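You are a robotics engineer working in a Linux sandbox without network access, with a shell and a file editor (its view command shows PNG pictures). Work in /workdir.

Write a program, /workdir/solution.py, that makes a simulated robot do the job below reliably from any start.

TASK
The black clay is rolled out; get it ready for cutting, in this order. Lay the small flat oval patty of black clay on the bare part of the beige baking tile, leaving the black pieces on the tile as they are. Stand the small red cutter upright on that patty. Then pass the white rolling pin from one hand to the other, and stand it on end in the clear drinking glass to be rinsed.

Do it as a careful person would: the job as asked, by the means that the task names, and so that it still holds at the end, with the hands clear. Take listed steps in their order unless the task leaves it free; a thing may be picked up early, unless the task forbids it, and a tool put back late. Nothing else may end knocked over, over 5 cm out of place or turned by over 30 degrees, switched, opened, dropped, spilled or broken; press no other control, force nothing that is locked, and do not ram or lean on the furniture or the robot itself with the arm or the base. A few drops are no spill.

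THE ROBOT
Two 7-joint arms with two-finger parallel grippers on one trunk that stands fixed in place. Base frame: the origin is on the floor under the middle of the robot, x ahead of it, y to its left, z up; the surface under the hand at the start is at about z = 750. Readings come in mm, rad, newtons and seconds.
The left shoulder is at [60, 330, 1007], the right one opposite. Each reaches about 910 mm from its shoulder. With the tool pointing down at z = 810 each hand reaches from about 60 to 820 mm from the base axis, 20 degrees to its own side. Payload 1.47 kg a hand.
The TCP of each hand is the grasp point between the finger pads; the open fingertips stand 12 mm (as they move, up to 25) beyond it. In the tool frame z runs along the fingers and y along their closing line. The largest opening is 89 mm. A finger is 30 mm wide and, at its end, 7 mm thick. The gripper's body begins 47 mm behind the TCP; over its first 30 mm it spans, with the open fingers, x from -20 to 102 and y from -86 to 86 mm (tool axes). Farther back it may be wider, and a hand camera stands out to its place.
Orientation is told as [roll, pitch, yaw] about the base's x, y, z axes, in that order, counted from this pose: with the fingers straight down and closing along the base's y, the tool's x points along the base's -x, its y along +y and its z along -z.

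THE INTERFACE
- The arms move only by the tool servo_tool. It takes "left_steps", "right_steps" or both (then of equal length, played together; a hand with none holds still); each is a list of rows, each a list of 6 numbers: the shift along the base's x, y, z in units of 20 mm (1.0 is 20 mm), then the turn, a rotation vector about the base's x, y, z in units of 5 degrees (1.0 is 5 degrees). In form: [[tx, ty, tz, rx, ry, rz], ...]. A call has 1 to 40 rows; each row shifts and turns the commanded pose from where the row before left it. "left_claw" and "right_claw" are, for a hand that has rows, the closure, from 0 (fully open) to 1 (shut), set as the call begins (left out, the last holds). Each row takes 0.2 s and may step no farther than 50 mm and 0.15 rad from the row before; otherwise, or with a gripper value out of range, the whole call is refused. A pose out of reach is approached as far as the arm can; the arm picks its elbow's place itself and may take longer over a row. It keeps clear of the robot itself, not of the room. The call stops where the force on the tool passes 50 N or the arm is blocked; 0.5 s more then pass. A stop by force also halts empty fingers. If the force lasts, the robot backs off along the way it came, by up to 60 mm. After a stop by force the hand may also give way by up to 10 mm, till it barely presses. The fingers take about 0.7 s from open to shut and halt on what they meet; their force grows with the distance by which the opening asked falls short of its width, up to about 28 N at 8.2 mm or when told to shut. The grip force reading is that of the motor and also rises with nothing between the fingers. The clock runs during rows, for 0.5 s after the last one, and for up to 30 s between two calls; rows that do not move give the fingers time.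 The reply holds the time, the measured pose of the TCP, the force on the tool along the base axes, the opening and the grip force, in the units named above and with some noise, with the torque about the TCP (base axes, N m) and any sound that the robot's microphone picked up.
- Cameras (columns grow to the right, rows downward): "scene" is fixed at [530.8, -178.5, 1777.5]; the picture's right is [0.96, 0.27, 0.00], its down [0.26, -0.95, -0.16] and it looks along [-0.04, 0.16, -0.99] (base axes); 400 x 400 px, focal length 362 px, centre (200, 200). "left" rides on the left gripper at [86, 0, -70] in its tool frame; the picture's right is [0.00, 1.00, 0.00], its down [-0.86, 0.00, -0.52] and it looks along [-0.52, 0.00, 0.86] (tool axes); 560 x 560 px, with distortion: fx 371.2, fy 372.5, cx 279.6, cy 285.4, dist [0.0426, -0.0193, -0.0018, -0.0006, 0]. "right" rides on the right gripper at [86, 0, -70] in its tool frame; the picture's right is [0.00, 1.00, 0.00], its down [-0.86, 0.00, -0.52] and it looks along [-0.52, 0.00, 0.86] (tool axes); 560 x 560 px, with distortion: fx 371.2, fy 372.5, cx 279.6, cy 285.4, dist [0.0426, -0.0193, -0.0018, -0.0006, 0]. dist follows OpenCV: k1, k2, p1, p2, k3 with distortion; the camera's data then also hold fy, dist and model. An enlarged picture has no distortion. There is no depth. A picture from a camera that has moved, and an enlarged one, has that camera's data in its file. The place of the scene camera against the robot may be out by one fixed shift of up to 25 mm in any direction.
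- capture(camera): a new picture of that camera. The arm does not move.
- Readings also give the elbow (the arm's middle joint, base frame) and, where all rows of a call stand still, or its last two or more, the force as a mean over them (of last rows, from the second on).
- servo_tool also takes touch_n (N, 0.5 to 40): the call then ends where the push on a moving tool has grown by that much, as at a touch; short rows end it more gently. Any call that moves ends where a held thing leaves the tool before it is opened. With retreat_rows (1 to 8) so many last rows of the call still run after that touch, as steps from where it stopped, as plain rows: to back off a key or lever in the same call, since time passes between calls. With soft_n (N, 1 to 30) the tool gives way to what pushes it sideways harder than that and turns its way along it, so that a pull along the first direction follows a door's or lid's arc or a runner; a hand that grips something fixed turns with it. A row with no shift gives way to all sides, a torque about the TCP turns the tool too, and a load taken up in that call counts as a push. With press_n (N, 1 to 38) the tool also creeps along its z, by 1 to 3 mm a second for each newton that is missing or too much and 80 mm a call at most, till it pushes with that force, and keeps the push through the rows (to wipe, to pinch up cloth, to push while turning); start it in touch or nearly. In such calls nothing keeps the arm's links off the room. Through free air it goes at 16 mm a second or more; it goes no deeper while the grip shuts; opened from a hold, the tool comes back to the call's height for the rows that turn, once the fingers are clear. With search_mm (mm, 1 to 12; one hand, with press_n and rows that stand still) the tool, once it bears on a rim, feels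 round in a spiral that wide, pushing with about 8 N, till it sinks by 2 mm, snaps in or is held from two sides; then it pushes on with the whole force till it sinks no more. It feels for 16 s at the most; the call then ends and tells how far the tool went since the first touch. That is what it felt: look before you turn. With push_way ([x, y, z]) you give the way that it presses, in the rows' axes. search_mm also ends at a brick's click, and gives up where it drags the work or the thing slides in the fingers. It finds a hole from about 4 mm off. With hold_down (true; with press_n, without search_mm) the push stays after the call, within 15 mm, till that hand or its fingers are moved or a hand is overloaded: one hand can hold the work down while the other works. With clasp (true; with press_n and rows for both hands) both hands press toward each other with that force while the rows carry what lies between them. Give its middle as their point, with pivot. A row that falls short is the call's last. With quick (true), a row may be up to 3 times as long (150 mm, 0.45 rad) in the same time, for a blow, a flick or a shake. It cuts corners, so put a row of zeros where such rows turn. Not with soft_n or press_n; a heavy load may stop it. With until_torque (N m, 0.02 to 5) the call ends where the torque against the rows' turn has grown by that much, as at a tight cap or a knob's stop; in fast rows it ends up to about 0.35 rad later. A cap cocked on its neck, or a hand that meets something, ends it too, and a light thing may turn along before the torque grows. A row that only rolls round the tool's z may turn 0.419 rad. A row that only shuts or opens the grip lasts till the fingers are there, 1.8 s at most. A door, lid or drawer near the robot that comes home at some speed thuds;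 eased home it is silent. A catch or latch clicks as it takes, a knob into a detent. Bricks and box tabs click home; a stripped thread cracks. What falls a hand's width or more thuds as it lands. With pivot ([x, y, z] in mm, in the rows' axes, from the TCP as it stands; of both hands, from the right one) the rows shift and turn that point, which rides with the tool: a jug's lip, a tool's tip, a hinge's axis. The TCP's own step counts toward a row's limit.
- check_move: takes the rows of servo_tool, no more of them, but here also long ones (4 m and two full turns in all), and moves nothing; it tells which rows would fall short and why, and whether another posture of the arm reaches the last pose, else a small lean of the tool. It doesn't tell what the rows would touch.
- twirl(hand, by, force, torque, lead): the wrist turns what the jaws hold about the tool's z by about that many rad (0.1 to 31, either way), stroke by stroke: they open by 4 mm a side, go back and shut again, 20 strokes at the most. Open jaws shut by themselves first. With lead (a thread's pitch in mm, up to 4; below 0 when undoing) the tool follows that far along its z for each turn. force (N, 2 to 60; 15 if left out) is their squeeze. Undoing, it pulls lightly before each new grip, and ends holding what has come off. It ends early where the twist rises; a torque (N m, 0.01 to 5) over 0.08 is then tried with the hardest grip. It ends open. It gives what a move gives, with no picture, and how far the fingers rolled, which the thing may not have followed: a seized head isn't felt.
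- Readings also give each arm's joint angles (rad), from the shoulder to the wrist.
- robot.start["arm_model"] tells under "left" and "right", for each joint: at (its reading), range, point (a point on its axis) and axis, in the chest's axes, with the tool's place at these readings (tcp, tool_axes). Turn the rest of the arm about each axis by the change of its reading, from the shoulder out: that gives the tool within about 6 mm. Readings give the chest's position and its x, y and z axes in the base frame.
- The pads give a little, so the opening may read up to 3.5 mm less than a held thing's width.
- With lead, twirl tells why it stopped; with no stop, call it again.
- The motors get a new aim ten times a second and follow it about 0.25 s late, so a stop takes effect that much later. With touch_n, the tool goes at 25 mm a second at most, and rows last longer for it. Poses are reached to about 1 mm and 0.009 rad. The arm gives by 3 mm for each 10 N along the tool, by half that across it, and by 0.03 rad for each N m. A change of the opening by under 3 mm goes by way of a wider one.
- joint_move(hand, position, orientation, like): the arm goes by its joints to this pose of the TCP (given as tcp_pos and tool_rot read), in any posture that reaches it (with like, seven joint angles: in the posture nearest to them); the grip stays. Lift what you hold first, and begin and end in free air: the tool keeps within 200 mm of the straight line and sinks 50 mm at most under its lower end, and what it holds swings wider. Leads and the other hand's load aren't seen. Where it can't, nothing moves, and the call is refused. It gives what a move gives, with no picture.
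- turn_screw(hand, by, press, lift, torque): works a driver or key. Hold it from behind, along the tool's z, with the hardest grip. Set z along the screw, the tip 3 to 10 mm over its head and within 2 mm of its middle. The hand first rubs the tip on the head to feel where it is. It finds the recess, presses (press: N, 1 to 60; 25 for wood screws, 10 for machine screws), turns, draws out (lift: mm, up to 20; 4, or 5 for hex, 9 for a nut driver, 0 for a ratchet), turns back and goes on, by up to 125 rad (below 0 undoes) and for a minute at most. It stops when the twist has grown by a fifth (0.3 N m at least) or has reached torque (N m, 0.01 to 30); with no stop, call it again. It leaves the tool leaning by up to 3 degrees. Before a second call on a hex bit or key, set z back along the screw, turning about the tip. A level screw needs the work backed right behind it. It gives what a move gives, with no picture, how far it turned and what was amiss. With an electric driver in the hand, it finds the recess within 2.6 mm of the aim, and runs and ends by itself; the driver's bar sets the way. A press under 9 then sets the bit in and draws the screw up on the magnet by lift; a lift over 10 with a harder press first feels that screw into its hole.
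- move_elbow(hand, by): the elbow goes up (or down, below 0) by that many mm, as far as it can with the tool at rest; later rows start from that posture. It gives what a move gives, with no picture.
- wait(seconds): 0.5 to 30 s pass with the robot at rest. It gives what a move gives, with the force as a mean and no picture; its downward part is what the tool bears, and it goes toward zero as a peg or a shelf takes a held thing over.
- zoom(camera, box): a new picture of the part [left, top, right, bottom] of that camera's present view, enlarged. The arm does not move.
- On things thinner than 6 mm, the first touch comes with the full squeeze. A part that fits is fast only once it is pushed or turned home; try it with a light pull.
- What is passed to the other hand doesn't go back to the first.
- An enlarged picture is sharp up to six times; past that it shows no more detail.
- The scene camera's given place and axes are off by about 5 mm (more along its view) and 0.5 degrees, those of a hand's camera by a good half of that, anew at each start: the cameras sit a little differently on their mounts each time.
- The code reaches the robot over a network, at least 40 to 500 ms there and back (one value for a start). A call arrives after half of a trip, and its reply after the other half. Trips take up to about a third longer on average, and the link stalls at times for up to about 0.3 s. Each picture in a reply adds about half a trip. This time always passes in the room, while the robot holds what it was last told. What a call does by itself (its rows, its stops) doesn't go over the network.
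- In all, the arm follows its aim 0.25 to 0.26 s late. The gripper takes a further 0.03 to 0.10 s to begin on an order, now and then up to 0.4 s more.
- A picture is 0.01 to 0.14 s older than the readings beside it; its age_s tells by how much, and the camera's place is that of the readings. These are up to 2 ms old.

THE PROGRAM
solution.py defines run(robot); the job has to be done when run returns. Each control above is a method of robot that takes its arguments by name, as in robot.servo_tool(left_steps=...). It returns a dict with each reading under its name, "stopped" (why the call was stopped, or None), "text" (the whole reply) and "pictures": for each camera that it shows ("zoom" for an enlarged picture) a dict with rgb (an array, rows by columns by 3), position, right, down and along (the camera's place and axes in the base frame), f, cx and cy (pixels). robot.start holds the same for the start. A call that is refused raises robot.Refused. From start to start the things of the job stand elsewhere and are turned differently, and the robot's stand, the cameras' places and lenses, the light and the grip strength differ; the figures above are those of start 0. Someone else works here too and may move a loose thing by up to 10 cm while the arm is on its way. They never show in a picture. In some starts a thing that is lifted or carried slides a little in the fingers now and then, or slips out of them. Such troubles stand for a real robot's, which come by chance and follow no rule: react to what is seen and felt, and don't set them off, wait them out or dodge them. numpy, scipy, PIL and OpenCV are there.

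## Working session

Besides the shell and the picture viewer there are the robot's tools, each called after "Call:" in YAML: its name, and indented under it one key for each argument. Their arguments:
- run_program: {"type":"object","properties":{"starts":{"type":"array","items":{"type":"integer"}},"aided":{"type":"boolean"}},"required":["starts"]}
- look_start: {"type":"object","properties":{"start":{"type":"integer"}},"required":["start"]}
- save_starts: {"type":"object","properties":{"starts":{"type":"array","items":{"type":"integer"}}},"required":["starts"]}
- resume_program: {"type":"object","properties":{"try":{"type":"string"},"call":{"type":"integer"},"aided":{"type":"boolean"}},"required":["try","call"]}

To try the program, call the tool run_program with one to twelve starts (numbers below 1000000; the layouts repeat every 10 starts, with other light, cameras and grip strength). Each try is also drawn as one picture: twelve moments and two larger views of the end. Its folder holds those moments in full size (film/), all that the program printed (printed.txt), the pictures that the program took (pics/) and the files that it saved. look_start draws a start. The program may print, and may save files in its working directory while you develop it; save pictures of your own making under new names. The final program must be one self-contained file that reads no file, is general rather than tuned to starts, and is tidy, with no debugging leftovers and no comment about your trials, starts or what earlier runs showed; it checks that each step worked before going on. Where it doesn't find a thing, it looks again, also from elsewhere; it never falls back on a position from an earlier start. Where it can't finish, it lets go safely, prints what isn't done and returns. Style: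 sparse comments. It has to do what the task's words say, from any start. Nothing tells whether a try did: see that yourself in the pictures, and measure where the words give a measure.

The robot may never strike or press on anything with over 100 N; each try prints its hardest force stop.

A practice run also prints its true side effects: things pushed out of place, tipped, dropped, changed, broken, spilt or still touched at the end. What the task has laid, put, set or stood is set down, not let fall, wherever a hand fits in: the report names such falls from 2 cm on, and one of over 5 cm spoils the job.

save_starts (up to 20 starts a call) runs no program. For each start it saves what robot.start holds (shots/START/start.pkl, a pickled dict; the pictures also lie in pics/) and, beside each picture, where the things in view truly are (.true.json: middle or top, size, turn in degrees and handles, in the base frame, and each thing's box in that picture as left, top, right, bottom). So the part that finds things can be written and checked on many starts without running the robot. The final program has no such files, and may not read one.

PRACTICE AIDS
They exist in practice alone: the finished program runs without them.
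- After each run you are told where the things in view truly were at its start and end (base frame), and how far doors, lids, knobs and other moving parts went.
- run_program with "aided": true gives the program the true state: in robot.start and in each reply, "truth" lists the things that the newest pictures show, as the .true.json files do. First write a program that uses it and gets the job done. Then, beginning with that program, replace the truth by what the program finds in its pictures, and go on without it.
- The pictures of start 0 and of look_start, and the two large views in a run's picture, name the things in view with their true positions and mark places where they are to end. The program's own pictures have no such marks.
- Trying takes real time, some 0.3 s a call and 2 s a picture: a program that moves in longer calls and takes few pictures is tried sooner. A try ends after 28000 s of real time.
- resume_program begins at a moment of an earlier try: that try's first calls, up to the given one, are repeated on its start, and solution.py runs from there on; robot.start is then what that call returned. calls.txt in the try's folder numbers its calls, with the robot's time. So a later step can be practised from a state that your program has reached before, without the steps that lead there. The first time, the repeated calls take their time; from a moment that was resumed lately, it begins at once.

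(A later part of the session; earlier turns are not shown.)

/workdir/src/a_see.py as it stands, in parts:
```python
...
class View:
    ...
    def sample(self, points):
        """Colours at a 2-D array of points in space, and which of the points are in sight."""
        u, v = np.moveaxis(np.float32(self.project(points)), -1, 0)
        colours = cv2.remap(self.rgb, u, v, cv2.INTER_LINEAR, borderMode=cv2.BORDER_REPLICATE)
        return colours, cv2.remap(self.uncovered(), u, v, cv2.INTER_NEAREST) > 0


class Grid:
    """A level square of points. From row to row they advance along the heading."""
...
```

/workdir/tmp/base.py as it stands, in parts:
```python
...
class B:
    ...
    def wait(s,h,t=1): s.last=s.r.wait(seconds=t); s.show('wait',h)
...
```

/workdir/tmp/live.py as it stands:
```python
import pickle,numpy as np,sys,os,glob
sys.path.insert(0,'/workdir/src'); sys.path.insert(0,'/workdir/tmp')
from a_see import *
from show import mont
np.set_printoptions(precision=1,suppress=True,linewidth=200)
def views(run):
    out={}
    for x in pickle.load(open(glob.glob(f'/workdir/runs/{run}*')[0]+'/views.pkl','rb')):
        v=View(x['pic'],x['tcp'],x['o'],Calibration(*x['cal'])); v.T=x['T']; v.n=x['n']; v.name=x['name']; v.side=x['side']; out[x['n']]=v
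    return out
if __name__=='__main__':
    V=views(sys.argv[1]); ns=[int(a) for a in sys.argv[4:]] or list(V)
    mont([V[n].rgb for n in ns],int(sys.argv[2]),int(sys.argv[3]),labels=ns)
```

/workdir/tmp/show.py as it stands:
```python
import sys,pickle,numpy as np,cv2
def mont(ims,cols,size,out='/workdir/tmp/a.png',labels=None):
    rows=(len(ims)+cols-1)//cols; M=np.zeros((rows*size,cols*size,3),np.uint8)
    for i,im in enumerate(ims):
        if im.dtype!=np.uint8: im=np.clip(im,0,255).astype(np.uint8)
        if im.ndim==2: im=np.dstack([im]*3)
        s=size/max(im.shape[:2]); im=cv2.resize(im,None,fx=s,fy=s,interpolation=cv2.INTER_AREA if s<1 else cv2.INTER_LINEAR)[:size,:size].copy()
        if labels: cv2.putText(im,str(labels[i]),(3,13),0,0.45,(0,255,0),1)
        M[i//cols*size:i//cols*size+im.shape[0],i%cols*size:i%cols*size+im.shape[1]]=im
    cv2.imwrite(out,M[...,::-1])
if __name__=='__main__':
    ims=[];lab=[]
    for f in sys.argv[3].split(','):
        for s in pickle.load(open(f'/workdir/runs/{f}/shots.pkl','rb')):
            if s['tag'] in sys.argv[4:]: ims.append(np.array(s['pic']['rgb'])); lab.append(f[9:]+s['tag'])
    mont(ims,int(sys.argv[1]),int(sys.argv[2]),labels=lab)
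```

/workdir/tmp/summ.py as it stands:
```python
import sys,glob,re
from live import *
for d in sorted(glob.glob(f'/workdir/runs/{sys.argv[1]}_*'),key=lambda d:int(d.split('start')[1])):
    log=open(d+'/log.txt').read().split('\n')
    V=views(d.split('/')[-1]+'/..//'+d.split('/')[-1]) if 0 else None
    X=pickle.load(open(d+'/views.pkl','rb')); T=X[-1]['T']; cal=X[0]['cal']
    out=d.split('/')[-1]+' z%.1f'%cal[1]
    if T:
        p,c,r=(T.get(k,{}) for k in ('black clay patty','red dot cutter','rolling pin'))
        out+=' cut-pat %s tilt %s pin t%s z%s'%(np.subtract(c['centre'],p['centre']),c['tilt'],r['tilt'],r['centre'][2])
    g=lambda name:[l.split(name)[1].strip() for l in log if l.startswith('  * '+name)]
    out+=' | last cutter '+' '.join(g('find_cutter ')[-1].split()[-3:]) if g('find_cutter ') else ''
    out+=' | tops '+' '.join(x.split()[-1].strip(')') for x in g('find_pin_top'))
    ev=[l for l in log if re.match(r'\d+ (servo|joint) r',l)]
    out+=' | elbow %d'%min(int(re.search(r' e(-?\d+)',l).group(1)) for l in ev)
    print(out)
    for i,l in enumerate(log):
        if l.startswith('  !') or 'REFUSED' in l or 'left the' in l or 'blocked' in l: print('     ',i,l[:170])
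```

Call:
run_program:
  starts: [23,24,25,26,27,28,29,30,31,32,33,34]
  aided: true

```text
start 23: the program ran to its end; ended at 236 s after 169 calls; force stops 0; side effects: none; picture: runs/016_start23/film.png
truly, at the start (base frame, mm): black clay patty middle [446.0, -207.0, 753.0]; baking tile top [487.0, -95.0, 756.0], turned -90.0 degrees; red dot cutter middle [574.0, -193.0, 756.0], turned -90.0 degrees; rolling pin middle [476.0, -316.0, 764.0], turned 176.0 degrees; rinse glass middle [720.0, 180.0, 796.0], turned -90.0 degrees; oval steel scraper middle [445.0, -251.0, 752.0], turned 8.0 degrees; daisy charm middle [406.0, 24.0, 758.0], turned -90.0 degrees; daisy charm middle [391.0, 13.0, 758.0], turned -90.0 degrees; daisy charm middle [424.0, 24.0, 758.0], turned -90.0 degrees; daisy charm middle [441.0, 27.0, 758.0], turned -90.0 degrees; daisy charm middle [407.0, 6.0, 758.0], turned -90.0 degrees; daisy charm middle [425.0, 6.0, 758.0], turned -90.0 degrees; daisy charm middle [392.0, -5.0, 758.0], turned -90.0 degrees; daisy charm middle [442.0, 10.0, 758.0], turned -90.0 degrees; two-flower charm middle [459.0, 21.0, 758.0], turned -160.0 degrees; daisy charm middle [408.0, -11.0, 758.0], turned -90.0 degrees
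truly, at the end (base frame, mm): black clay patty middle [490.0, -99.0, 759.0]; baking tile top [487.0, -95.0, 756.0], turned -90.0 degrees; red dot cutter middle [490.0, -100.0, 769.0], turned 11.0 degrees; rolling pin middle [721.0, 179.0, 874.0], turned 33.0 degrees; rinse glass middle [720.0, 180.0, 796.0], turned -90.0 degrees; oval steel scraper middle [445.0, -251.0, 752.0], turned 8.0 degrees; yellow dot cutter middle [581.0, -216.0, 756.0], turned -105.0 degrees; dark purple clay offcut middle [636.0, -153.0, 775.0]; daisy charm middle [421.0, -79.0, 758.0], turned -90.0 degrees; two-flower charm middle [432.0, -64.0, 758.0], turned -150.0 degrees; daisy charm middle [414.0, -62.0, 758.0], turned -90.0 degrees; baking tile middle [464.0, -61.0, 753.0], turned -90.0 degrees; wrapped purple clay block middle [642.0, -161.0, 760.0], turned -86.0 degrees; two-flower charm middle [440.0, -48.0, 758.0], turned -60.0 degrees; white clay offcut middle [590.0, -92.0, 754.0]; daisy charm middle [422.0, -45.0, 758.0], turned -90.0 degrees
truly, parts that move: clay scale tare button slides from 0 (shut) to 2 (open) mm: -0 at the start, -0 to -0 on the way, -0 at the end; pliers handle turns from 0 (shut) to 14 (open) degrees: -0 at the start, -0 to -0 on the way, -0 at the end
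Done.

start 24: the program ran to its end; ended at 257 s after 172 calls; force stops 0; side effects: none; picture: runs/016_start24/film.png
truly, at the start (base frame, mm): black clay patty middle [396.0, -207.0, 753.0]; baking tile top [437.0, -95.0, 756.0], turned -90.0 degrees; red dot cutter middle [524.0, -193.0, 756.0], turned -90.0 degrees; rolling pin middle [475.0, -324.0, 764.0], turned -2.0 degrees; rinse glass middle [670.0, 180.0, 796.0], turned -90.0 degrees; oval steel scraper middle [395.0, -251.0, 752.0], turned 8.0 degrees; yellow dot cutter middle [531.0, -216.0, 756.0], turned -105.0 degrees; daisy charm middle [391.0, 27.0, 758.0], turned -90.0 degrees; daisy charm middle [374.0, 24.0, 758.0], turned -90.0 degrees; daisy charm middle [356.0, 24.0, 758.0], turned -90.0 degrees; two-flower charm middle [409.0, 21.0, 758.0], turned -160.0 degrees; daisy charm middle [392.0, 10.0, 758.0], turned -90.0 degrees; daisy charm middle [375.0, 6.0, 758.0], turned -90.0 degrees; daisy charm middle [371.0, -79.0, 758.0], turned -90.0 degrees; daisy charm middle [341.0, 13.0, 758.0], turned -90.0 degrees; daisy charm middle [357.0, 6.0, 758.0], turned -90.0 degrees
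truly, at the end (base frame, mm): black clay patty middle [441.0, -97.0, 759.0]; baking tile top [437.0, -95.0, 756.0], turned -90.0 degrees; red dot cutter middle [442.0, -97.0, 769.0], turned 10.0 degrees; rolling pin middle [671.0, 181.0, 874.0], turned 10.0 degrees; rinse glass middle [670.0, 180.0, 796.0], turned -90.0 degrees; yellow dot cutter middle [531.0, -216.0, 756.0], turned -105.0 degrees; dark purple clay offcut middle [586.0, -153.0, 775.0]; oval steel scraper middle [395.0, -251.0, 752.0], turned 8.0 degrees; lilac clay crumb middle [578.0, -260.0, 751.0], turned -90.0 degrees; wrapped purple clay block middle [592.0, -161.0, 760.0], turned -86.0 degrees; white clay offcut middle [540.0, -92.0, 754.0]; daisy charm middle [371.0, -79.0, 758.0], turned -90.0 degrees; resin brush middle [645.0, -270.0, 755.0], turned 88.0 degrees; orange ring cutter middle [562.0, -386.0, 755.0], turned -90.0 degrees; ball stylus middle [520.0, -403.0, 755.0], turned 41.0 degrees; baking tile middle [414.0, -61.0, 753.0], turned -90.0 degrees
truly, parts that move: clay scale tare button slides from 0 (shut) to 2 (open) mm: -0 at the start, -0 to -0 on the way, -0 at the end; UV lamp start key slides from 0 (shut) to 2 (open) mm: -0 at the start, -0 to -0 on the way, -0 at the end; pliers handle turns from 0 (shut) to 14 (open) degrees: -0 at the start, -0 to -0 on the way, -0 at the end
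Done.

start 25: the program ran to its end; ended at 242 s after 172 calls; force stops 0; side effects: none; picture: runs/016_start25/film.png
truly, at the start (base frame, mm): black clay patty middle [496.0, -207.0, 753.0]; baking tile top [537.0, -95.0, 756.0], turned -90.0 degrees; red dot cutter middle [624.0, -193.0, 756.0], turned -90.0 degrees; rolling pin middle [513.0, -306.0, 764.0], turned 178.0 degrees; rinse glass middle [770.0, 180.0, 796.0], turned -90.0 degrees; daisy charm middle [441.0, 13.0, 758.0], turned -90.0 degrees; daisy charm middle [456.0, 24.0, 758.0], turned -90.0 degrees; daisy charm middle [474.0, 24.0, 758.0], turned -90.0 degrees; daisy charm middle [457.0, 6.0, 758.0], turned -90.0 degrees; daisy charm middle [442.0, -5.0, 758.0], turned -90.0 degrees; daisy charm middle [491.0, 27.0, 758.0], turned -90.0 degrees; daisy charm middle [475.0, 6.0, 758.0], turned -90.0 degrees; daisy charm middle [458.0, -11.0, 758.0], turned -90.0 degrees; daisy charm middle [492.0, 10.0, 758.0], turned -90.0 degrees; daisy charm middle [449.0, -27.0, 758.0], turned -90.0 degrees; daisy charm middle [475.0, -12.0, 758.0], turned -90.0 degrees
truly, at the end (base frame, mm): black clay patty middle [542.0, -100.0, 759.0]; baking tile top [537.0, -95.0, 756.0], turned -90.0 degrees; red dot cutter middle [542.0, -100.0, 769.0], turned 11.0 degrees; rolling pin middle [770.0, 180.0, 874.0], turned -148.0 degrees; rinse glass middle [770.0, 180.0, 796.0], turned -90.0 degrees; oval steel scraper middle [495.0, -251.0, 752.0], turned 8.0 degrees; daisy charm middle [471.0, -79.0, 758.0], turned -90.0 degrees; yellow dot cutter middle [631.0, -216.0, 756.0], turned -105.0 degrees; two-flower charm middle [482.0, -64.0, 758.0], turned -150.0 degrees;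 daisy charm middle [464.0, -62.0, 758.0], turned -90.0 degrees; two-flower charm middle [490.0, -48.0, 758.0], turned -60.0 degrees; baking tile middle [514.0, -61.0, 753.0], turned -90.0 degrees; daisy charm middle [472.0, -45.0, 758.0], turned -90.0 degrees; daisy charm middle [455.0, -44.0, 758.0], turned -90.0 degrees; daisy charm middle [484.0, -30.0, 758.0], turned -90.0 degrees; two-flower charm middle [501.0, -31.0, 758.0], turned -100.0 degrees
truly, parts that move: clay scale tare button slides from 0 (shut) to 2 (open) mm: -0 at the start, -0 to -0 on the way, -0 at the end; pliers handle turns from 0 (shut) to 14 (open) degrees: -0 at the start, -0 to -0 on the way, -0 at the end
Done.

start 26: the program ran to its end; ended at 235 s after 171 calls; force stops 0; side effects: none; picture: runs/016_start26/film.png
truly, at the start (base frame, mm): black clay patty middle [396.0, -207.0, 753.0]; baking tile top [437.0, -95.0, 756.0], turned -90.0 degrees; red dot cutter middle [524.0, -193.0, 756.0], turned -90.0 degrees; rolling pin middle [430.0, -307.0, 764.0], turned -5.0 degrees; rinse glass middle [704.0, 373.0, 796.0], turned 178.0 degrees; daisy charm middle [391.0, 27.0, 758.0], turned -90.0 degrees; daisy charm middle [374.0, 24.0, 758.0], turned -90.0 degrees; daisy charm middle [356.0, 24.0, 758.0], turned -90.0 degrees; two-flower charm middle [409.0, 21.0, 758.0], turned -160.0 degrees; daisy charm middle [392.0, 10.0, 758.0], turned -90.0 degrees; daisy charm middle [375.0, 6.0, 758.0], turned -90.0 degrees; daisy charm middle [341.0, 13.0, 758.0], turned -90.0 degrees; daisy charm middle [357.0, 6.0, 758.0], turned -90.0 degrees; two-flower charm middle [411.0, 2.0, 758.0], turned -80.0 degrees; plain black clay disc middle [433.0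, 15.0, 758.0]; plain black clay disc middle [456.0, 29.0, 758.0]
truly, at the end (base frame, mm): black clay patty middle [440.0, -99.0, 759.0]; baking tile top [437.0, -95.0, 756.0], turned -90.0 degrees; red dot cutter middle [440.0, -99.0, 769.0], turned 10.0 degrees; rolling pin middle [705.0, 371.0, 874.0], turned -104.0 degrees; rinse glass middle [704.0, 373.0, 796.0], turned 178.0 degrees; yellow dot cutter middle [531.0, -216.0, 756.0], turned -105.0 degrees; dark purple clay offcut middle [586.0, -153.0, 775.0]; oval steel scraper middle [395.0, -251.0, 752.0], turned 8.0 degrees; lilac clay crumb middle [578.0, -260.0, 751.0], turned -90.0 degrees; wrapped purple clay block middle [592.0, -161.0, 760.0], turned -86.0 degrees; white clay offcut middle [540.0, -92.0, 754.0]; daisy charm middle [371.0, -79.0, 758.0], turned -90.0 degrees; resin brush middle [645.0, -270.0, 755.0], turned 88.0 degrees; orange ring cutter middle [562.0, -386.0, 755.0], turned -90.0 degrees; ball stylus middle [520.0, -403.0, 755.0], turned 41.0 degrees; baking tile middle [414.0, -61.0, 753.0], turned -90.0 degrees
truly, parts that move: clay scale tare button slides from 0 (shut) to 2 (open) mm: -0 at the start, -0 to -0 on the way, -0 at the end; UV lamp start key slides from 0 (shut) to 2 (open) mm: -0 at the start, -0 to -0 on the way, -0 at the end; pliers handle turns from 0 (shut) to 14 (open) degrees: -0 at the start, -0 to -0 on the way, -0 at the end
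Done.

start 27: the program ran to its end; ended at 277 s after 173 calls; force stops 0; side effects: none; picture: runs/016_start27/film.png
truly, at the start (base frame, mm): black clay patty middle [496.0, -257.0, 753.0]; baking tile top [537.0, -145.0, 756.0], turned -90.0 degrees; red dot cutter middle [624.0, -243.0, 756.0], turned -90.0 degrees; rolling pin middle [580.0, -320.0, 764.0], turned -90.0 degrees; rinse glass middle [808.0, 326.0, 796.0], turned -10.0 degrees; oval steel scraper middle [495.0, -301.0, 752.0], turned 8.0 degrees; daisy charm middle [471.0, -129.0, 758.0], turned -90.0 degrees; yellow dot cutter middle [631.0, -266.0, 756.0], turned -105.0 degrees; daisy charm middle [464.0, -112.0, 758.0], turned -90.0 degrees; two-flower charm middle [482.0, -114.0, 758.0], turned -150.0 degrees; daisy charm middle [456.0, -26.0, 758.0], turned -90.0 degrees; daisy charm middle [441.0, -37.0, 758.0], turned -90.0 degrees; ball stylus middle [620.0, -453.0, 755.0], turned 41.0 degrees; daisy charm middle [455.0, -94.0, 758.0], turned -90.0 degrees; daisy charm middle [472.0, -95.0, 758.0], turned -90.0 degrees; two-flower charm middle [490.0, -98.0, 758.0], turned -60.0 degrees
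truly, at the end (base frame, mm): black clay patty middle [540.0, -149.0, 759.0]; baking tile top [537.0, -145.0, 756.0], turned -90.0 degrees; red dot cutter middle [538.0, -148.0, 769.0], turned 9.0 degrees; rolling pin middle [807.0, 325.0, 874.0], turned 76.0 degrees; rinse glass middle [808.0, 326.0, 796.0], turned -10.0 degrees; oval steel scraper middle [495.0, -301.0, 752.0], turned 8.0 degrees; daisy charm middle [471.0, -129.0, 758.0], turned -90.0 degrees; two-flower charm middle [482.0, -114.0, 758.0], turned -150.0 degrees; daisy charm middle [464.0, -112.0, 758.0], turned -90.0 degrees; two-flower charm middle [490.0, -98.0, 758.0], turned -60.0 degrees; daisy charm middle [472.0, -95.0, 758.0], turned -90.0 degrees; daisy charm middle [455.0, -94.0, 758.0], turned -90.0 degrees; baking tile middle [514.0, -111.0, 753.0], turned -90.0 degrees; daisy charm middle [484.0, -80.0, 758.0], turned -90.0 degrees; daisy charm middle [467.0, -78.0, 758.0], turned -90.0 degrees; two-flower charm middle [501.0, -81.0, 758.0], turned -100.0 degrees
truly, parts that move: clay scale tare button slides from 0 (shut) to 2 (open) mm: -0 at the start, -0 to -0 on the way, -0 at the end
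Done.

start 28: the program ran to its end; ended at 272 s after 169 calls; force stops 0; side effects: none; picture: runs/016_start28/film.png
truly, at the start (base frame, mm): black clay patty middle [446.0, -257.0, 753.0]; baking tile top [487.0, -145.0, 756.0], turned -90.0 degrees; red dot cutter middle [574.0, -243.0, 756.0], turned -90.0 degrees; rolling pin middle [468.0, -343.0, 764.0], turned -180.0 degrees; rinse glass middle [720.0, 130.0, 796.0], turned -90.0 degrees; oval steel scraper middle [445.0, -301.0, 752.0], turned 8.0 degrees; ball stylus middle [570.0, -453.0, 755.0], turned 41.0 degrees; daisy charm middle [406.0, -26.0, 758.0], turned -90.0 degrees; daisy charm middle [391.0, -37.0, 758.0], turned -90.0 degrees; daisy charm middle [424.0, -26.0, 758.0], turned -90.0 degrees; daisy charm middle [407.0, -44.0, 758.0], turned -90.0 degrees; daisy charm middle [441.0, -23.0, 758.0], turned -90.0 degrees; daisy charm middle [392.0, -55.0, 758.0], turned -90.0 degrees; daisy charm middle [425.0, -44.0, 758.0], turned -90.0 degrees; daisy charm middle [408.0, -61.0, 758.0], turned -90.0 degrees; daisy charm middle [442.0, -40.0, 758.0], turned -90.0 degrees
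truly, at the end (base frame, mm): black clay patty middle [490.0, -147.0, 759.0]; baking tile top [487.0, -145.0, 756.0], turned -90.0 degrees; red dot cutter middle [491.0, -147.0, 769.0], turned 10.0 degrees; rolling pin middle [721.0, 130.0, 874.0], turned -163.0 degrees; rinse glass middle [720.0, 130.0, 796.0], turned -90.0 degrees; oval steel scraper middle [445.0, -301.0, 752.0], turned 8.0 degrees; daisy charm middle [421.0, -129.0, 758.0], turned -90.0 degrees; yellow dot cutter middle [581.0, -266.0, 756.0], turned -105.0 degrees; two-flower charm middle [432.0, -114.0, 758.0], turned -150.0 degrees; daisy charm middle [414.0, -112.0, 758.0], turned -90.0 degrees; baking tile middle [464.0, -111.0, 753.0], turned -90.0 degrees; two-flower charm middle [440.0, -98.0, 758.0], turned -60.0 degrees; dark purple clay offcut middle [636.0, -203.0, 775.0]; daisy charm middle [422.0, -95.0, 758.0], turned -90.0 degrees; two-flower charm middle [451.0, -81.0, 758.0], turned -100.0 degrees; daisy charm middle [405.0, -94.0, 758.0], turned -90.0 degrees
truly, parts that move: clay scale tare button slides from 0 (shut) to 2 (open) mm: -0 at the start, -0 to -0 on the way, -0 at the end
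Done.

start 29: the program ran to its end; ended at 268 s after 171 calls; force stops 0; side effects: none; picture: runs/016_start29/film.png
truly, at the start (base frame, mm): black clay patty middle [496.0, -257.0, 753.0]; baking tile top [537.0, -145.0, 756.0], turned -90.0 degrees; red dot cutter middle [624.0, -243.0, 756.0], turned -90.0 degrees; rolling pin middle [580.0, -320.0, 764.0], turned -90.0 degrees; rinse glass middle [771.0, 119.0, 797.0], turned 178.0 degrees; daisy charm middle [456.0, -25.0, 758.0], turned -90.0 degrees; daisy charm middle [441.0, -37.0, 758.0], turned -90.0 degrees; oval steel scraper middle [495.0, -301.0, 752.0], turned 8.0 degrees; daisy charm middle [474.0, -26.0, 758.0], turned -90.0 degrees; daisy charm middle [457.0, -44.0, 758.0], turned -90.0 degrees; daisy charm middle [442.0, -55.0, 758.0], turned -90.0 degrees; daisy charm middle [491.0, -23.0, 758.0], turned -90.0 degrees; daisy charm middle [475.0, -44.0, 758.0], turned -90.0 degrees; daisy charm middle [458.0, -61.0, 758.0], turned -90.0 degrees; daisy charm middle [492.0, -40.0, 758.0], turned -90.0 degrees; daisy charm middle [449.0, -77.0, 758.0], turned -90.0 degrees
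truly, at the end (base frame, mm): black clay patty middle [541.0, -149.0, 759.0]; baking tile top [537.0, -145.0, 756.0], turned -90.0 degrees; red dot cutter middle [543.0, -150.0, 769.0], turned 12.0 degrees; rolling pin middle [768.0, 125.0, 876.0], turned -80.0 degrees; rinse glass middle [771.0, 118.0, 797.0], turned 178.0 degrees; oval steel scraper middle [495.0, -301.0, 752.0], turned 8.0 degrees; daisy charm middle [471.0, -129.0, 758.0], turned -90.0 degrees; two-flower charm middle [482.0, -114.0, 758.0], turned -150.0 degrees; daisy charm middle [464.0, -112.0, 758.0], turned -90.0 degrees; two-flower charm middle [490.0, -98.0, 758.0], turned -60.0 degrees; daisy charm middle [472.0, -95.0, 758.0], turned -90.0 degrees; daisy charm middle [455.0, -94.0, 758.0], turned -90.0 degrees; baking tile middle [514.0, -111.0, 753.0], turned -90.0 degrees; daisy charm middle [484.0, -80.0, 758.0], turned -90.0 degrees; daisy charm middle [467.0, -78.0, 758.0], turned -90.0 degrees; two-flower charm middle [501.0, -81.0, 758.0], turned -100.0 degrees
truly, parts that move: clay scale tare button slides from 0 (shut) to 2 (open) mm: -0 at the start, -0 to -0 on the way, -0 at the end
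Done.

start 30: the program ran to its end; ended at 237 s after 166 calls; force stops 0; side effects: none; picture: runs/016_start30/film.png
truly, at the start (base frame, mm): black clay patty middle [396.0, -257.0, 753.0]; baking tile top [437.0, -145.0, 756.0], turned -90.0 degrees; red dot cutter middle [524.0, -243.0, 756.0], turned -90.0 degrees; rolling pin middle [480.0, -320.0, 764.0], turned -90.0 degrees; rinse glass middle [690.0, 120.0, 797.0], turned -179.0 degrees; large white clay block middle [527.0, 18.0, 762.0]; plain black clay disc middle [456.0, -21.0, 758.0]; plain black clay disc middle [461.0, -34.0, 758.0]; plain black clay disc middle [447.0, -34.0, 758.0]; plain black clay disc middle [474.0, -38.0, 758.0]; plain black clay disc middle [433.0, -35.0, 758.0]; small white clay block middle [511.0, -3.0, 756.0]; plain black clay disc middle [456.0, -49.0, 758.0]; plain black clay disc middle [443.0, -48.0, 758.0]; two-flower charm middle [409.0, -29.0, 758.0], turned -160.0 degrees; white spacer bead middle [479.0, 43.0, 751.0], turned -90.0 degrees
truly, at the end (base frame, mm): black clay patty middle [441.0, -148.0, 759.0]; baking tile top [437.0, -145.0, 756.0], turned -90.0 degrees; red dot cutter middle [441.0, -148.0, 769.0], turned 10.0 degrees; rolling pin middle [690.0, 127.0, 876.0], turned -101.0 degrees; rinse glass middle [690.0, 120.0, 797.0], turned -179.0 degrees; dark purple clay offcut middle [586.0, -203.0, 775.0]; yellow dot cutter middle [531.0, -266.0, 756.0], turned -105.0 degrees; wrapped purple clay block middle [592.0, -211.0, 760.0], turned -86.0 degrees; oval steel scraper middle [395.0, -301.0, 752.0], turned 8.0 degrees; white clay offcut middle [540.0, -142.0, 754.0]; daisy charm middle [371.0, -129.0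, 758.0], turned -90.0 degrees; baking tile middle [414.0, -111.0, 753.0], turned -90.0 degrees; two-flower charm middle [382.0, -114.0, 758.0], turned -150.0 degrees; plain black clay disc middle [470.0, -84.0, 758.0]; plain black clay disc middle [484.0, -84.0, 758.0]; white clay strip middle [537.0, -113.0, 752.0]
Done.

start 31: the program ran to its end; ended at 238 s after 168 calls; force stops 0; side effects: none; picture: runs/016_start31/film.png
truly, at the start (base frame, mm): black clay patty middle [496.0, -257.0, 753.0]; baking tile top [537.0, -145.0, 756.0], turned -90.0 degrees; red dot cutter middle [624.0, -243.0, 756.0], turned -90.0 degrees; rolling pin middle [581.0, -344.0, 764.0], turned 1.0 degrees; rinse glass middle [770.0, 130.0, 796.0], turned -90.0 degrees; daisy charm middle [456.0, -25.0, 758.0], turned -90.0 degrees; daisy charm middle [441.0, -37.0, 758.0], turned -90.0 degrees; daisy charm middle [474.0, -26.0, 758.0], turned -90.0 degrees; daisy charm middle [457.0, -44.0, 758.0], turned -90.0 degrees; daisy charm middle [442.0, -55.0, 758.0], turned -90.0 degrees; daisy charm middle [491.0, -23.0, 758.0], turned -90.0 degrees; daisy charm middle [475.0, -44.0, 758.0], turned -90.0 degrees; daisy charm middle [458.0, -61.0, 758.0], turned -90.0 degrees; daisy charm middle [492.0, -40.0, 758.0], turned -90.0 degrees; daisy charm middle [475.0, -61.0, 758.0], turned -90.0 degrees; two-flower charm middle [509.0, -29.0, 758.0], turned -160.0 degrees
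truly, at the end (base frame, mm): black clay patty middle [539.0, -149.0, 759.0]; baking tile top [537.0, -145.0, 756.0], turned -90.0 degrees; red dot cutter middle [539.0, -149.0, 769.0], turned 10.0 degrees; rolling pin middle [768.0, 130.0, 874.0], turned 31.0 degrees; rinse glass middle [770.0, 130.0, 796.0], turned -90.0 degrees; oval steel scraper middle [495.0, -301.0, 752.0], turned 8.0 degrees; daisy charm middle [471.0, -129.0, 758.0], turned -90.0 degrees; two-flower charm middle [482.0, -114.0, 758.0], turned -150.0 degrees; daisy charm middle [464.0, -112.0, 758.0], turned -90.0 degrees; two-flower charm middle [490.0, -98.0, 758.0], turned -60.0 degrees; daisy charm middle [472.0, -95.0, 758.0], turned -90.0 degrees; daisy charm middle [455.0, -94.0, 758.0], turned -90.0 degrees; baking tile middle [514.0, -111.0, 753.0], turned -90.0 degrees; daisy charm middle [484.0, -80.0, 758.0], turned -90.0 degrees; daisy charm middle [467.0, -78.0, 758.0], turned -90.0 degrees; two-flower charm middle [501.0, -81.0, 758.0], turned -100.0 degrees
truly, parts that move: clay scale tare button slides from 0 (shut) to 2 (open) mm: -0 at the start, -0 to -0 on the way, -0 at the end; pliers handle turns from 0 (shut) to 14 (open) degrees: -0 at the start, -0 to -0 on the way, -0 at the end
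Done.

start 32: the program ran to its end; ended at 280 s after 172 calls; force stops 0; side effects: none; picture: runs/016_start32/film.png
truly, at the start (base frame, mm): black clay patty middle [396.0, -257.0, 753.0]; baking tile top [437.0, -145.0, 756.0], turned -90.0 degrees; red dot cutter middle [524.0, -243.0, 756.0], turned -90.0 degrees; rolling pin middle [480.0, -320.0, 764.0], turned -90.0 degrees; rinse glass middle [707.0, 321.0, 796.0], turned 5.0 degrees; daisy charm middle [391.0, -23.0, 758.0], turned -90.0 degrees; daisy charm middle [374.0, -26.0, 758.0], turned -90.0 degrees; two-flower charm middle [409.0, -29.0, 758.0], turned -160.0 degrees; daisy charm middle [356.0, -26.0, 758.0], turned -90.0 degrees; daisy charm middle [392.0, -40.0, 758.0], turned -90.0 degrees; daisy charm middle [375.0, -44.0, 758.0], turned -90.0 degrees; plain black clay disc middle [433.0, -35.0, 758.0]; two-flower charm middle [411.0, -48.0, 758.0], turned -80.0 degrees; daisy charm middle [357.0, -44.0, 758.0], turned -90.0 degrees; daisy charm middle [341.0, -37.0, 758.0], turned -90.0 degrees; plain black clay disc middle [456.0, -21.0, 758.0]
truly, at the end (base frame, mm): black clay patty middle [441.0, -150.0, 759.0]; baking tile top [437.0, -145.0, 756.0], turned -90.0 degrees; red dot cutter middle [440.0, -151.0, 769.0], turned 10.0 degrees; rolling pin middle [708.0, 320.0, 874.0], turned -8.0 degrees; rinse glass middle [707.0, 321.0, 796.0], turned 5.0 degrees; dark purple clay offcut middle [586.0, -203.0, 775.0]; yellow dot cutter middle [531.0, -266.0, 756.0], turned -105.0 degrees; wrapped purple clay block middle [592.0, -211.0, 760.0], turned -86.0 degrees; oval steel scraper middle [395.0, -301.0, 752.0], turned 8.0 degrees; white clay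 offcut middle [540.0, -142.0, 754.0]; daisy charm middle [371.0, -129.0, 758.0], turned -90.0 degrees; baking tile middle [414.0, -111.0, 753.0], turned -90.0 degrees; two-flower charm middle [382.0, -114.0, 758.0], turned -150.0 degrees; plain black clay disc middle [470.0, -84.0, 758.0]; plain black clay disc middle [484.0, -84.0, 758.0]; white clay strip middle [537.0, -113.0, 752.0]
truly, parts that move: clay scale tare button slides from 0 (shut) to 2 (open) mm: -0 at the start, -0 to -0 on the way, -0 at the end
Done.

start 33: the program ran to its end; ended at 269 s after 170 calls; force stops 0; side effects: none; picture: runs/016_start33/film.png
truly, at the start (base frame, mm): black clay patty middle [446.0, -207.0, 753.0]; baking tile top [487.0, -95.0, 756.0], turned -90.0 degrees; red dot cutter middle [574.0, -193.0, 756.0], turned -90.0 degrees; rolling pin middle [476.0, -316.0, 764.0], turned 176.0 degrees; rinse glass middle [720.0, 180.0, 796.0], turned -90.0 degrees; oval steel scraper middle [445.0, -251.0, 752.0], turned 8.0 degrees; daisy charm middle [421.0, -79.0, 758.0], turned -90.0 degrees; daisy charm middle [414.0, -62.0, 758.0], turned -90.0 degrees; two-flower charm middle [432.0, -64.0, 758.0], turned -150.0 degrees; yellow dot cutter middle [581.0, -216.0, 756.0], turned -105.0 degrees; daisy charm middle [405.0, -44.0, 758.0], turned -90.0 degrees; daisy charm middle [422.0, -45.0, 758.0], turned -90.0 degrees; two-flower charm middle [440.0, -48.0, 758.0], turned -60.0 degrees; daisy charm middle [406.0, 24.0, 758.0], turned -90.0 degrees; daisy charm middle [391.0, 13.0, 758.0], turned -90.0 degrees; baking tile middle [464.0, -61.0, 753.0], turned -90.0 degrees
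truly, at the end (base frame, mm): black clay patty middle [489.0, -101.0, 759.0]; baking tile top [487.0, -95.0, 756.0], turned -90.0 degrees; red dot cutter middle [488.0, -101.0, 769.0], turned 11.0 degrees; rolling pin middle [720.0, 180.0, 874.0], turned 13.0 degrees; rinse glass middle [720.0, 180.0, 796.0], turned -90.0 degrees; oval steel scraper middle [445.0, -251.0, 752.0], turned 8.0 degrees; yellow dot cutter middle [581.0, -216.0, 756.0], turned -105.0 degrees; dark purple clay offcut middle [636.0, -153.0, 775.0]; daisy charm middle [421.0, -79.0, 758.0], turned -90.0 degrees; two-flower charm middle [432.0, -64.0, 758.0], turned -150.0 degrees; daisy charm middle [414.0, -62.0, 758.0], turned -90.0 degrees; baking tile middle [464.0, -61.0, 753.0], turned -90.0 degrees; wrapped purple clay block middle [642.0, -161.0, 760.0], turned -86.0 degrees; two-flower charm middle [440.0, -48.0, 758.0], turned -60.0 degrees; white clay offcut middle [590.0, -92.0, 754.0]; daisy charm middle [422.0, -45.0, 758.0], turned -90.0 degrees
truly, parts that move: clay scale tare button slides from 0 (shut) to 2 (open) mm: -0 at the start, -0 to -0 on the way, -0 at the end; pliers handle turns from 0 (shut) to 14 (open) degrees: -0 at the start, -0 to -0 on the way, -0 at the end
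Done.

start 34: the program ran to its end; ended at 358 s after 232 calls; force stops 0; side effects: none; picture: runs/016_start34/film.png
truly, at the start (base frame, mm): black clay patty middle [396.0, -207.0, 753.0]; baking tile top [437.0, -95.0, 756.0], turned -90.0 degrees; red dot cutter middle [524.0, -193.0, 756.0], turned -90.0 degrees; rolling pin middle [475.0, -324.0, 764.0], turned -2.0 degrees; rinse glass middle [670.0, 180.0, 796.0], turned -90.0 degrees; oval steel scraper middle [395.0, -251.0, 752.0], turned 8.0 degrees; yellow dot cutter middle [531.0, -216.0, 756.0], turned -105.0 degrees; daisy charm middle [371.0, -79.0, 758.0], turned -90.0 degrees; daisy charm middle [391.0, 27.0, 758.0], turned -90.0 degrees; daisy charm middle [374.0, 24.0, 758.0], turned -90.0 degrees; two-flower charm middle [382.0, -64.0, 758.0], turned -150.0 degrees; daisy charm middle [356.0, 24.0, 758.0], turned -90.0 degrees; two-flower charm middle [409.0, 21.0, 758.0], turned -160.0 degrees; daisy charm middle [392.0, 10.0, 758.0], turned -90.0 degrees; daisy charm middle [364.0, -62.0, 758.0], turned -90.0 degrees; daisy charm middle [375.0, 6.0, 758.0], turned -90.0 degrees
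truly, at the end (base frame, mm): black clay patty middle [440.0, -100.0, 759.0]; baking tile top [437.0, -95.0, 756.0], turned -90.0 degrees; red dot cutter middle [440.0, -100.0, 770.0], turned 21.0 degrees; rolling pin middle [669.0, 179.0, 874.0], turned -165.0 degrees; rinse glass middle [670.0, 180.0, 796.0], turned -90.0 degrees; yellow dot cutter middle [531.0, -216.0, 756.0], turned -105.0 degrees; dark purple clay offcut middle [586.0, -153.0, 775.0]; oval steel scraper middle [395.0, -251.0, 752.0], turned 8.0 degrees; lilac clay crumb middle [578.0, -260.0, 751.0], turned -90.0 degrees; wrapped purple clay block middle [592.0, -161.0, 760.0], turned -86.0 degrees; white clay offcut middle [540.0, -92.0, 754.0]; daisy charm middle [371.0, -79.0, 758.0], turned -90.0 degrees; resin brush middle [645.0, -270.0, 755.0], turned 88.0 degrees; orange ring cutter middle [562.0, -386.0, 755.0], turned -90.0 degrees; baking tile middle [414.0, -61.0, 753.0], turned -90.0 degrees; ball stylus middle [520.0, -403.0, 755.0], turned 41.0 degrees
truly, parts that move: clay scale tare button slides from 0 (shut) to 2 (open) mm: -0 at the start, -0 to -0 on the way, -0 at the end; UV lamp start key slides from 0 (shut) to 2 (open) mm: -0 at the start, -0 to -0 on the way, -0 at the end; pliers handle turns from 0 (shut) to 14 (open) degrees: -0 at the start, -0 to -0 on the way, -0 at the end
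Trying again: stopped in row 3 (right hand): the held thing left the tool; the commanded pose is now the measured one
Trying again: the patty is not between the fingers
Trying again: the patty is not between the fingers
Done.
```

```bash
cd /workdir/tmp; cp -r ../src ../src_v2; python3 summ.py 016; sed -n '58,150p' ../runs/016_start34/log.txt | cut -c1-165
```

```text
016_start23 z750.2 cut-pat [ 0. -1. 10.] tilt 1 pin t90 z874.0 | last cutter t3 e172 m0.18 | tops 0.72 0.74 | elbow -331
016_start24 z750.3 cut-pat [ 1.  0. 10.] tilt 1 pin t90 z874.0 | last cutter t1 e172 m0.15 | tops 0.69 0.69 | elbow -331
016_start25 z749.7 cut-pat [ 0.  0. 10.] tilt 1 pin t90 z874.0 | last cutter t2 e172 m0.16 | tops 0.68 0.73 | elbow -330
016_start26 z750.0 cut-pat [ 0.  0. 10.] tilt 1 pin t90 z874.0 | last cutter t2 e171 m0.18 | tops 0.73 0.68 | elbow -330
016_start27 z749.5 cut-pat [-2.  1. 10.] tilt 4 pin t90 z874.0 | last cutter t6 e170 m0.20 | tops 0.67 0.66 | elbow -329
016_start28 z750.1 cut-pat [ 1.  0. 10.] tilt 1 pin t90 z874.0 | last cutter t2 e171 m0.19 | tops 0.71 0.72 | elbow -334
016_start29 z750.9 cut-pat [ 2. -1. 10.] tilt 1 pin t88 z876.0 | last cutter t3 e173 m0.18 | tops 0.56 0.59 | elbow -332
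016_start30 z749.6 cut-pat [ 0.  0. 10.] tilt 1 pin t87 z876.0 | last cutter t1 e171 m0.17 | tops 0.71 0.73 | elbow -331
016_start31 z750.1 cut-pat [ 0.  0. 10.] tilt 1 pin t90 z874.0 | last cutter t3 e171 m0.22 | tops 0.70 0.78 | elbow -334
016_start32 z750.4 cut-pat [-1. -1. 10.] tilt 3 pin t90 z874.0 | last cutter t5 e171 m0.16 | tops 0.74 0.70 | elbow -331
016_start33 z750.1 cut-pat [-1.  0. 10.] tilt 0 pin t90 z874.0 | last cutter t3 e171 m0.20 | tops 0.64 0.68 | elbow -330
016_start34 z749.7 cut-pat [ 0.  0. 11.] tilt 0 pin t90 z874.0 | last cutter t2 e2 m0.13 | tops 0.73 0.75 | elbow -332
      61 44 servo r [ 396.2 -207.   775.4] o24.4 e-316 stopped in row 3 (right hand): the held thing left the tool; the commanded pose is now the
      62   ! lay_patty Mishap('stopped in row 3 (right hand): the held thing left the tool; the commanded pose is now the measured one')
      83   ! lay_patty Mishap('the patty is not between the fingers')
      108   ! lay_patty Mishap('the patty is not between the fingers')
41 capture right
  * find_patty [ 395.7 -207.2  752.7]/-171
42 servo r [ 395.3 -207.1  790.3] o31.0 e-313 
43 servo r [ 395.5 -207.1  775.8] o31.0 e-310 
44 servo r [ 396.2 -207.   775.4] o24.4 e-316 stopped in row 3 (right hand): the held thing left the tool; the commanded pose is now the
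  ! lay_patty Mishap('stopped in row 3 (right hand): the held thing left the tool; the commanded pose is now the measured one')
45 servo r [ 396.4 -207.8  835.2] o18.9 e-309 
46 joint r [ 385.3 -207.1  922.1] o18.9 e-312 
48 capture right
  * find_patty [ 395.4 -207.1  752.7]/-167
49 joint r [433.  -99.9 954.6] o18.9 e-305 
51 capture right
  * find_bare_tile [439.8 -99.6 755.7]/53
  * best_grasp (192.64, 0, 31)
52 joint r [ 395.3 -207.9  844.7] o18.9 e-308 
53 servo r [ 395.2 -207.7  844.7] o31.3 e-308 
54 servo r [ 395.7 -207.3  803.2] o31.3 e-311 
56 capture right
  * find_patty [ 395.5 -207.4  752.7]/-167
57 servo r [ 395.6 -207.   790.2] o31.3 e-309 
58 servo r [ 395.4 -207.1  775.6] o31.3 e-313 
59 servo r [ 395.4 -207.1  775.6] o19.3 e-313 
60 servo r [ 395.3 -207.8  809.6] o19.3 e-309 
61 servo r [ 388.7 -111.   814.1] o19.3 e-300 
63 capture right
  * shows_held_patty False
  ! lay_patty Mishap('the patty is not between the fingers')
64 servo r [ 395.3 -207.1  814.8] o19.3 e-309 
65 servo r [ 395.3 -207.1  814.8] o19.3 e-309 
66 servo r [ 395.  -207.3  776.1] o19.3 e-312 
67 servo r [ 395.1 -207.2  776.2] o29.3 e-312 
68 servo r [ 394.9 -208.2  835.8] o29.3 e-313 
69 joint r [ 385.6 -207.   922.2] o29.3 e-312 
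71 capture right
  * find_patty [ 395.5 -206.9  752.7]/-167
72 joint r [433.1 -99.3 955.2] o29.3 e-304 
74 capture right
  * find_bare_tile [439.8 -99.6 755.7]/53
  * best_grasp (193.49, 0, 31)
75 joint r [ 395.1 -208.2  844.8] o29.3 e-311 
76 servo r [ 395.8 -207.2  845. ] o31.3 e-311 
77 servo r [ 394.9 -206.4  803.7] o31.3 e-309 
79 capture right
  * find_patty [ 395.7 -207.   752.7]/-167
80 servo r [ 395.9 -207.4  789.2] o31.3 e-312 
81 servo r [ 395.9 -207.6  776.3] o31.3 e-311 
82 servo r [ 395.9 -207.6  776.4] o18.3 e-311  patty[ 396 -208  753] tNone
83 servo r [ 396.6 -207.7  810.4] o18.3 e-312 
84 servo r [ 391.2 -111.   814.4] o18.3 e-300 
86 capture right
  * shows_held_patty False
  ! lay_patty Mishap('the patty is not between the fingers')
87 servo r [ 395.7 -209.4  814.9] o18.3 e-311 
88 servo r [ 395.9 -209.   815.1] o18.3 e-311 
89 servo r [ 396.  -208.6  776.6] o18.3 e-311 
90 servo r [ 396.  -208.6  776.6] o28.3 e-311 
91 servo r [ 395.1 -207.3  833.6] o28.3 e-313 
92 joint r [ 385.6 -206.5  921.9] o28.3 e-311 
94 capture right
  * find_patty [ 395.8 -208.1  752.7]/-160
95 joint r [ 432.6 -100.9  954.6] o28.3 e-302 
97 capture right
  * find_bare_tile [439.8 -99.6 755.7]/53
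  * best_grasp (200.15, 0, 31)
98 joint r [ 396.  -208.   844.6] o28.3 e-312 
99 servo r [ 396.  -208.   844.6] o31.2 e-309 
100 servo r [ 395.8 -207.9  804. ] o31.2 e-310 
102 capture right
  * find_patty [ 396.1 -208.2  752.7]/-160
103 servo r [ 396.2 -208.4  788.9] o31.2 e-312 
104 servo r [ 396.1 -208.5  776.5] o31.2 e-312 
105 servo r [ 396.1 -208.5  776.5] o17.7 e-312  patty[ 397 -208  753] tNone
106 servo r [ 396.3 -208.3  810.2] o17.7 e-313  patty[ 397 -208  787] tNone
107 servo r [ 393.4 -116.3  814.1] o17.7 e-302  patty[ 394 -116  791] tNone
108 wait right patty[ 394 -117  791] tNone
109 capture right
  * shows_held_patty True
  * find_bare_tile [442.8 -92.6 755.7]/42
110 servo r [438.8 -99.4 793.9] o17.7 e-295  patty[439 -99 771] tNone
111 servo r [ 439.7 -100.5  782.3] o17.7 e-298  patty[ 440 -100  759] tNone
112 servo r [ 439.6 -100.5  782.3] o29.7 e-298 
113 servo r [ 440.1 -100.1  803.4] o29.7 e-300 
114 servo r [439.7 -99.4 835.1] o29.7 e-300 
115 servo r [439.8 -99.3 835. ] o88.8 e-300 
  * lay_patty None
116 joint r [ 428.  -100.   934.9] o88.8 e-305 
118 capture right
  * find_patty [ 440.  -100.7  758.7]/-159
  * find_bare_tile [439.8 -99.6 755.7]/53
120 capture right
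  * find_red_spot None
  * cutter_on_patty False
  * next_step 1
```

```bash
cd /workdir/tmp; cat > t6.py <<'E'
from live import *
ims=[]
V=views('016_start34')
for k in (41,56,79,102):
    v=V[k]; near=np.array(v.T['black clay patty']['centre'],float); ims.append(v.sample(Grid(near,32,0.2,10).points)[0]); print(v.T['black clay patty'])
for run in ('016_start34','016_start23','016_start27','016_start29'):
  V=views(run)
  for k,v in V.items():
    near=np.array(v.T['black clay patty']['centre'],float)
    if v.side=='right' and v.name!='zoom' and 757<near[2]<762 and 810<v.tcp[2]<820 and np.linalg.norm(near[:2]-v.tcp[:2])<40: ims.append(v.sample(Grid(near,32,0.2,10).points)[0])
mont(ims,4,300)
E
python3 t6.py; cd ../runs; grep -h -A3 -m1 "o3[01].[0-9] e-3.. *$" 016_start2[3-9]/log.txt >/dev/null; for s in 23 24 25 26 27 28 29 30 31 32 33; do awk '/^4[2-6] servo/{printf "%s %s | ", $(NF>8?6:6), $0 ~ /o[0-9]/ ? gensub(/.*\] (o[0-9.]+).*/,"\\1",1) : ""}' 016_start$s/log.txt 2>/dev/null; grep -E "^4[2-6] servo" 016_start$s/log.txt | sed -E 's/.* ([0-9.]+) *\] (o[0-9.]+) e-[0-9]+ *(stopped)?.*/\1 \2 \3/' | tr '\n' '|'; echo; done; cat 016_start34/calls.txt | sed -n '50,56p' | cut -c1-300
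```

```text
{'name': 'black clay patty', 'centre': [396.0, -207.0, 753.0], 'corners': [[416.0, -209.0, 753.0], [414.0, -198.0, 753.0], [376.0, -204.0, 754.0], [377.0, -217.0, 753.0]], 'top_z': 756.0}
{'name': 'black clay patty', 'centre': [396.0, -207.0, 753.0], 'corners': [[418.0, -207.0, 754.0], [418.0, -198.0, 754.0], [375.0, -204.0, 754.0], [377.0, -217.0, 753.0]], 'top_z': 757.0}
{'name': 'black clay patty', 'centre': [396.0, -207.0, 753.0], 'corners': [[418.0, -207.0, 753.0], [414.0, -196.0, 754.0], [375.0, -205.0, 754.0], [377.0, -218.0, 753.0]], 'top_z': 757.0}
{'name': 'black clay patty', 'centre': [396.0, -208.0, 753.0], 'corners': [[418.0, -206.0, 753.0], [413.0, -195.0, 754.0], [375.0, -208.0, 754.0], [378.0, -221.0, 753.0]], 'top_z': 757.0}
-207.3 o30.7 | -207.9 o30.7 | -207.9 o20.8 | -207.3 o20.3 | -108.5 o20.3 | 790. o30.7 |775.7 o30.7 |776. o20.8 |810.3 o20.3 |814.7 o20.3 |
-206.4 o30.8 | -206.5 o30.8 | -208.5 o30.8 | -206.4 o30.8 | -207.2 o30.8 | 789.1 o30.8 |790.7 o30.8 |790.9 o30.8 |790. o30.8 |777. o30.8 |
-208.1 o30.7 | -206.7 o30.7 | -207.6 o30.7 | -206.8 o30.7 | -206.8 o30.7 | 788.9 o30.7 |790.2 o30.7 |789.2 o30.7 |790.1 o30.7 |775.9 o30.7 |
-208.9 o31.3 | -206.9 o31.3 | -206.5 o31.3 | -206.4 o20.4 | -206.6 o20.4 | 789.9 o31.3 |789.9 o31.3 |775.7 o31.3 |775.9 o20.4 |810.6 o20.4 |
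-257.9 o30.2 | -257.1 o30.2 | -257.1 o30.2 | -256.9 o30.2 | -256.9 o20.3 | 788.1 o30.2 |789.9 o30.2 |789.8 o30.2 |775.3 o30.2 |775.4 o20.3 |
-257.5 o30.7 | -257.4 o30.7 | -257.3 o30.7 | -257.3 o20.8 | -257.2 o20.3 | 789.1 o30.7 |790.6 o30.7 |776.2 o30.7 |776.4 o20.8 |811. o20.3 |
-258. o30.8 | -257.1 o30.8 | -257.4 o30.8 | -256.9 o30.8 | -256.9 o21.1 | 790. o30.8 |791. o30.8 |791. o30.8 |776.5 o30.8 |776.6 o21.1 |
-257.7 o30.8 | -257.6 o30.8 | -257.5 o20.8 | -257.8 o20.5 | -157. o20.5 | 790.1 o30.8 |775.8 o30.8 |776. o20.8 |809.6 o20.5 |813.4 o20.5 |
-256.9 o31.0 | -257. o31.0 | -256.8 o20.9 | -257.2 o20.9 | -158.2 o20.9 | 789.6 o31.0 |776.9 o31.0 |777.1 o20.9 |811.1 o20.9 |814.4 o20.9 |
-257.1 o30.8 | -258. o30.8 | -258.7 o30.8 | -258.7 o20.8 | -257.5 o20.8 | 789.5 o30.8 |790.7 o30.8 |777.1 o30.8 |777.2 o20.8 |810.2 o20.8 |
-208. o30.9 | -208.1 o30.9 | -207.9 o30.9 | -207.9 o20.8 | -207.9 o20.8 | 788.9 o30.9 |789.9 o30.9 |776.1 o30.9 |776.3 o20.8 |809.1 o20.8 |
50 82.1 s wait
51 82.3 s capture
52 84.0 s joint_move
53 85.5 s servo_tool
54 87.9 s servo_tool
55 89.1 s wait
56 89.3 s capture
```

View /workdir/tmp/a.png

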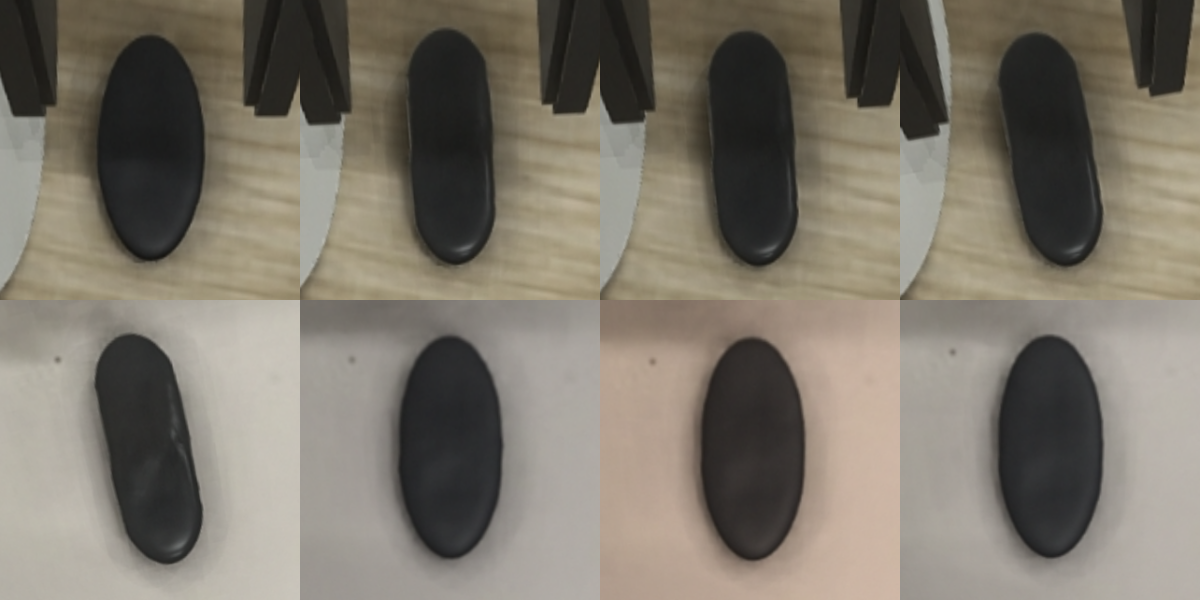

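```bash
cd /workdir; cat > solution.py <<'E'
import numpy as np
def run(robot):
    def p(tag,r): print(tag,r['time_s'],r['right_tcp_pos'],r['right_wrist_force'],r['right_opening'],r['right_gripper_force'],r['stopped'])
    p('start',robot.start)
    r=robot.servo_tool(right_steps=[[0]*6]*3,right_claw=1-19.8/89); p('grip',r); print(r['text'][:600])
    for i in range(3): p('wait',robot.wait(seconds=0.5))
    robot.capture(camera='right')
E
```

```text
(no output)
```

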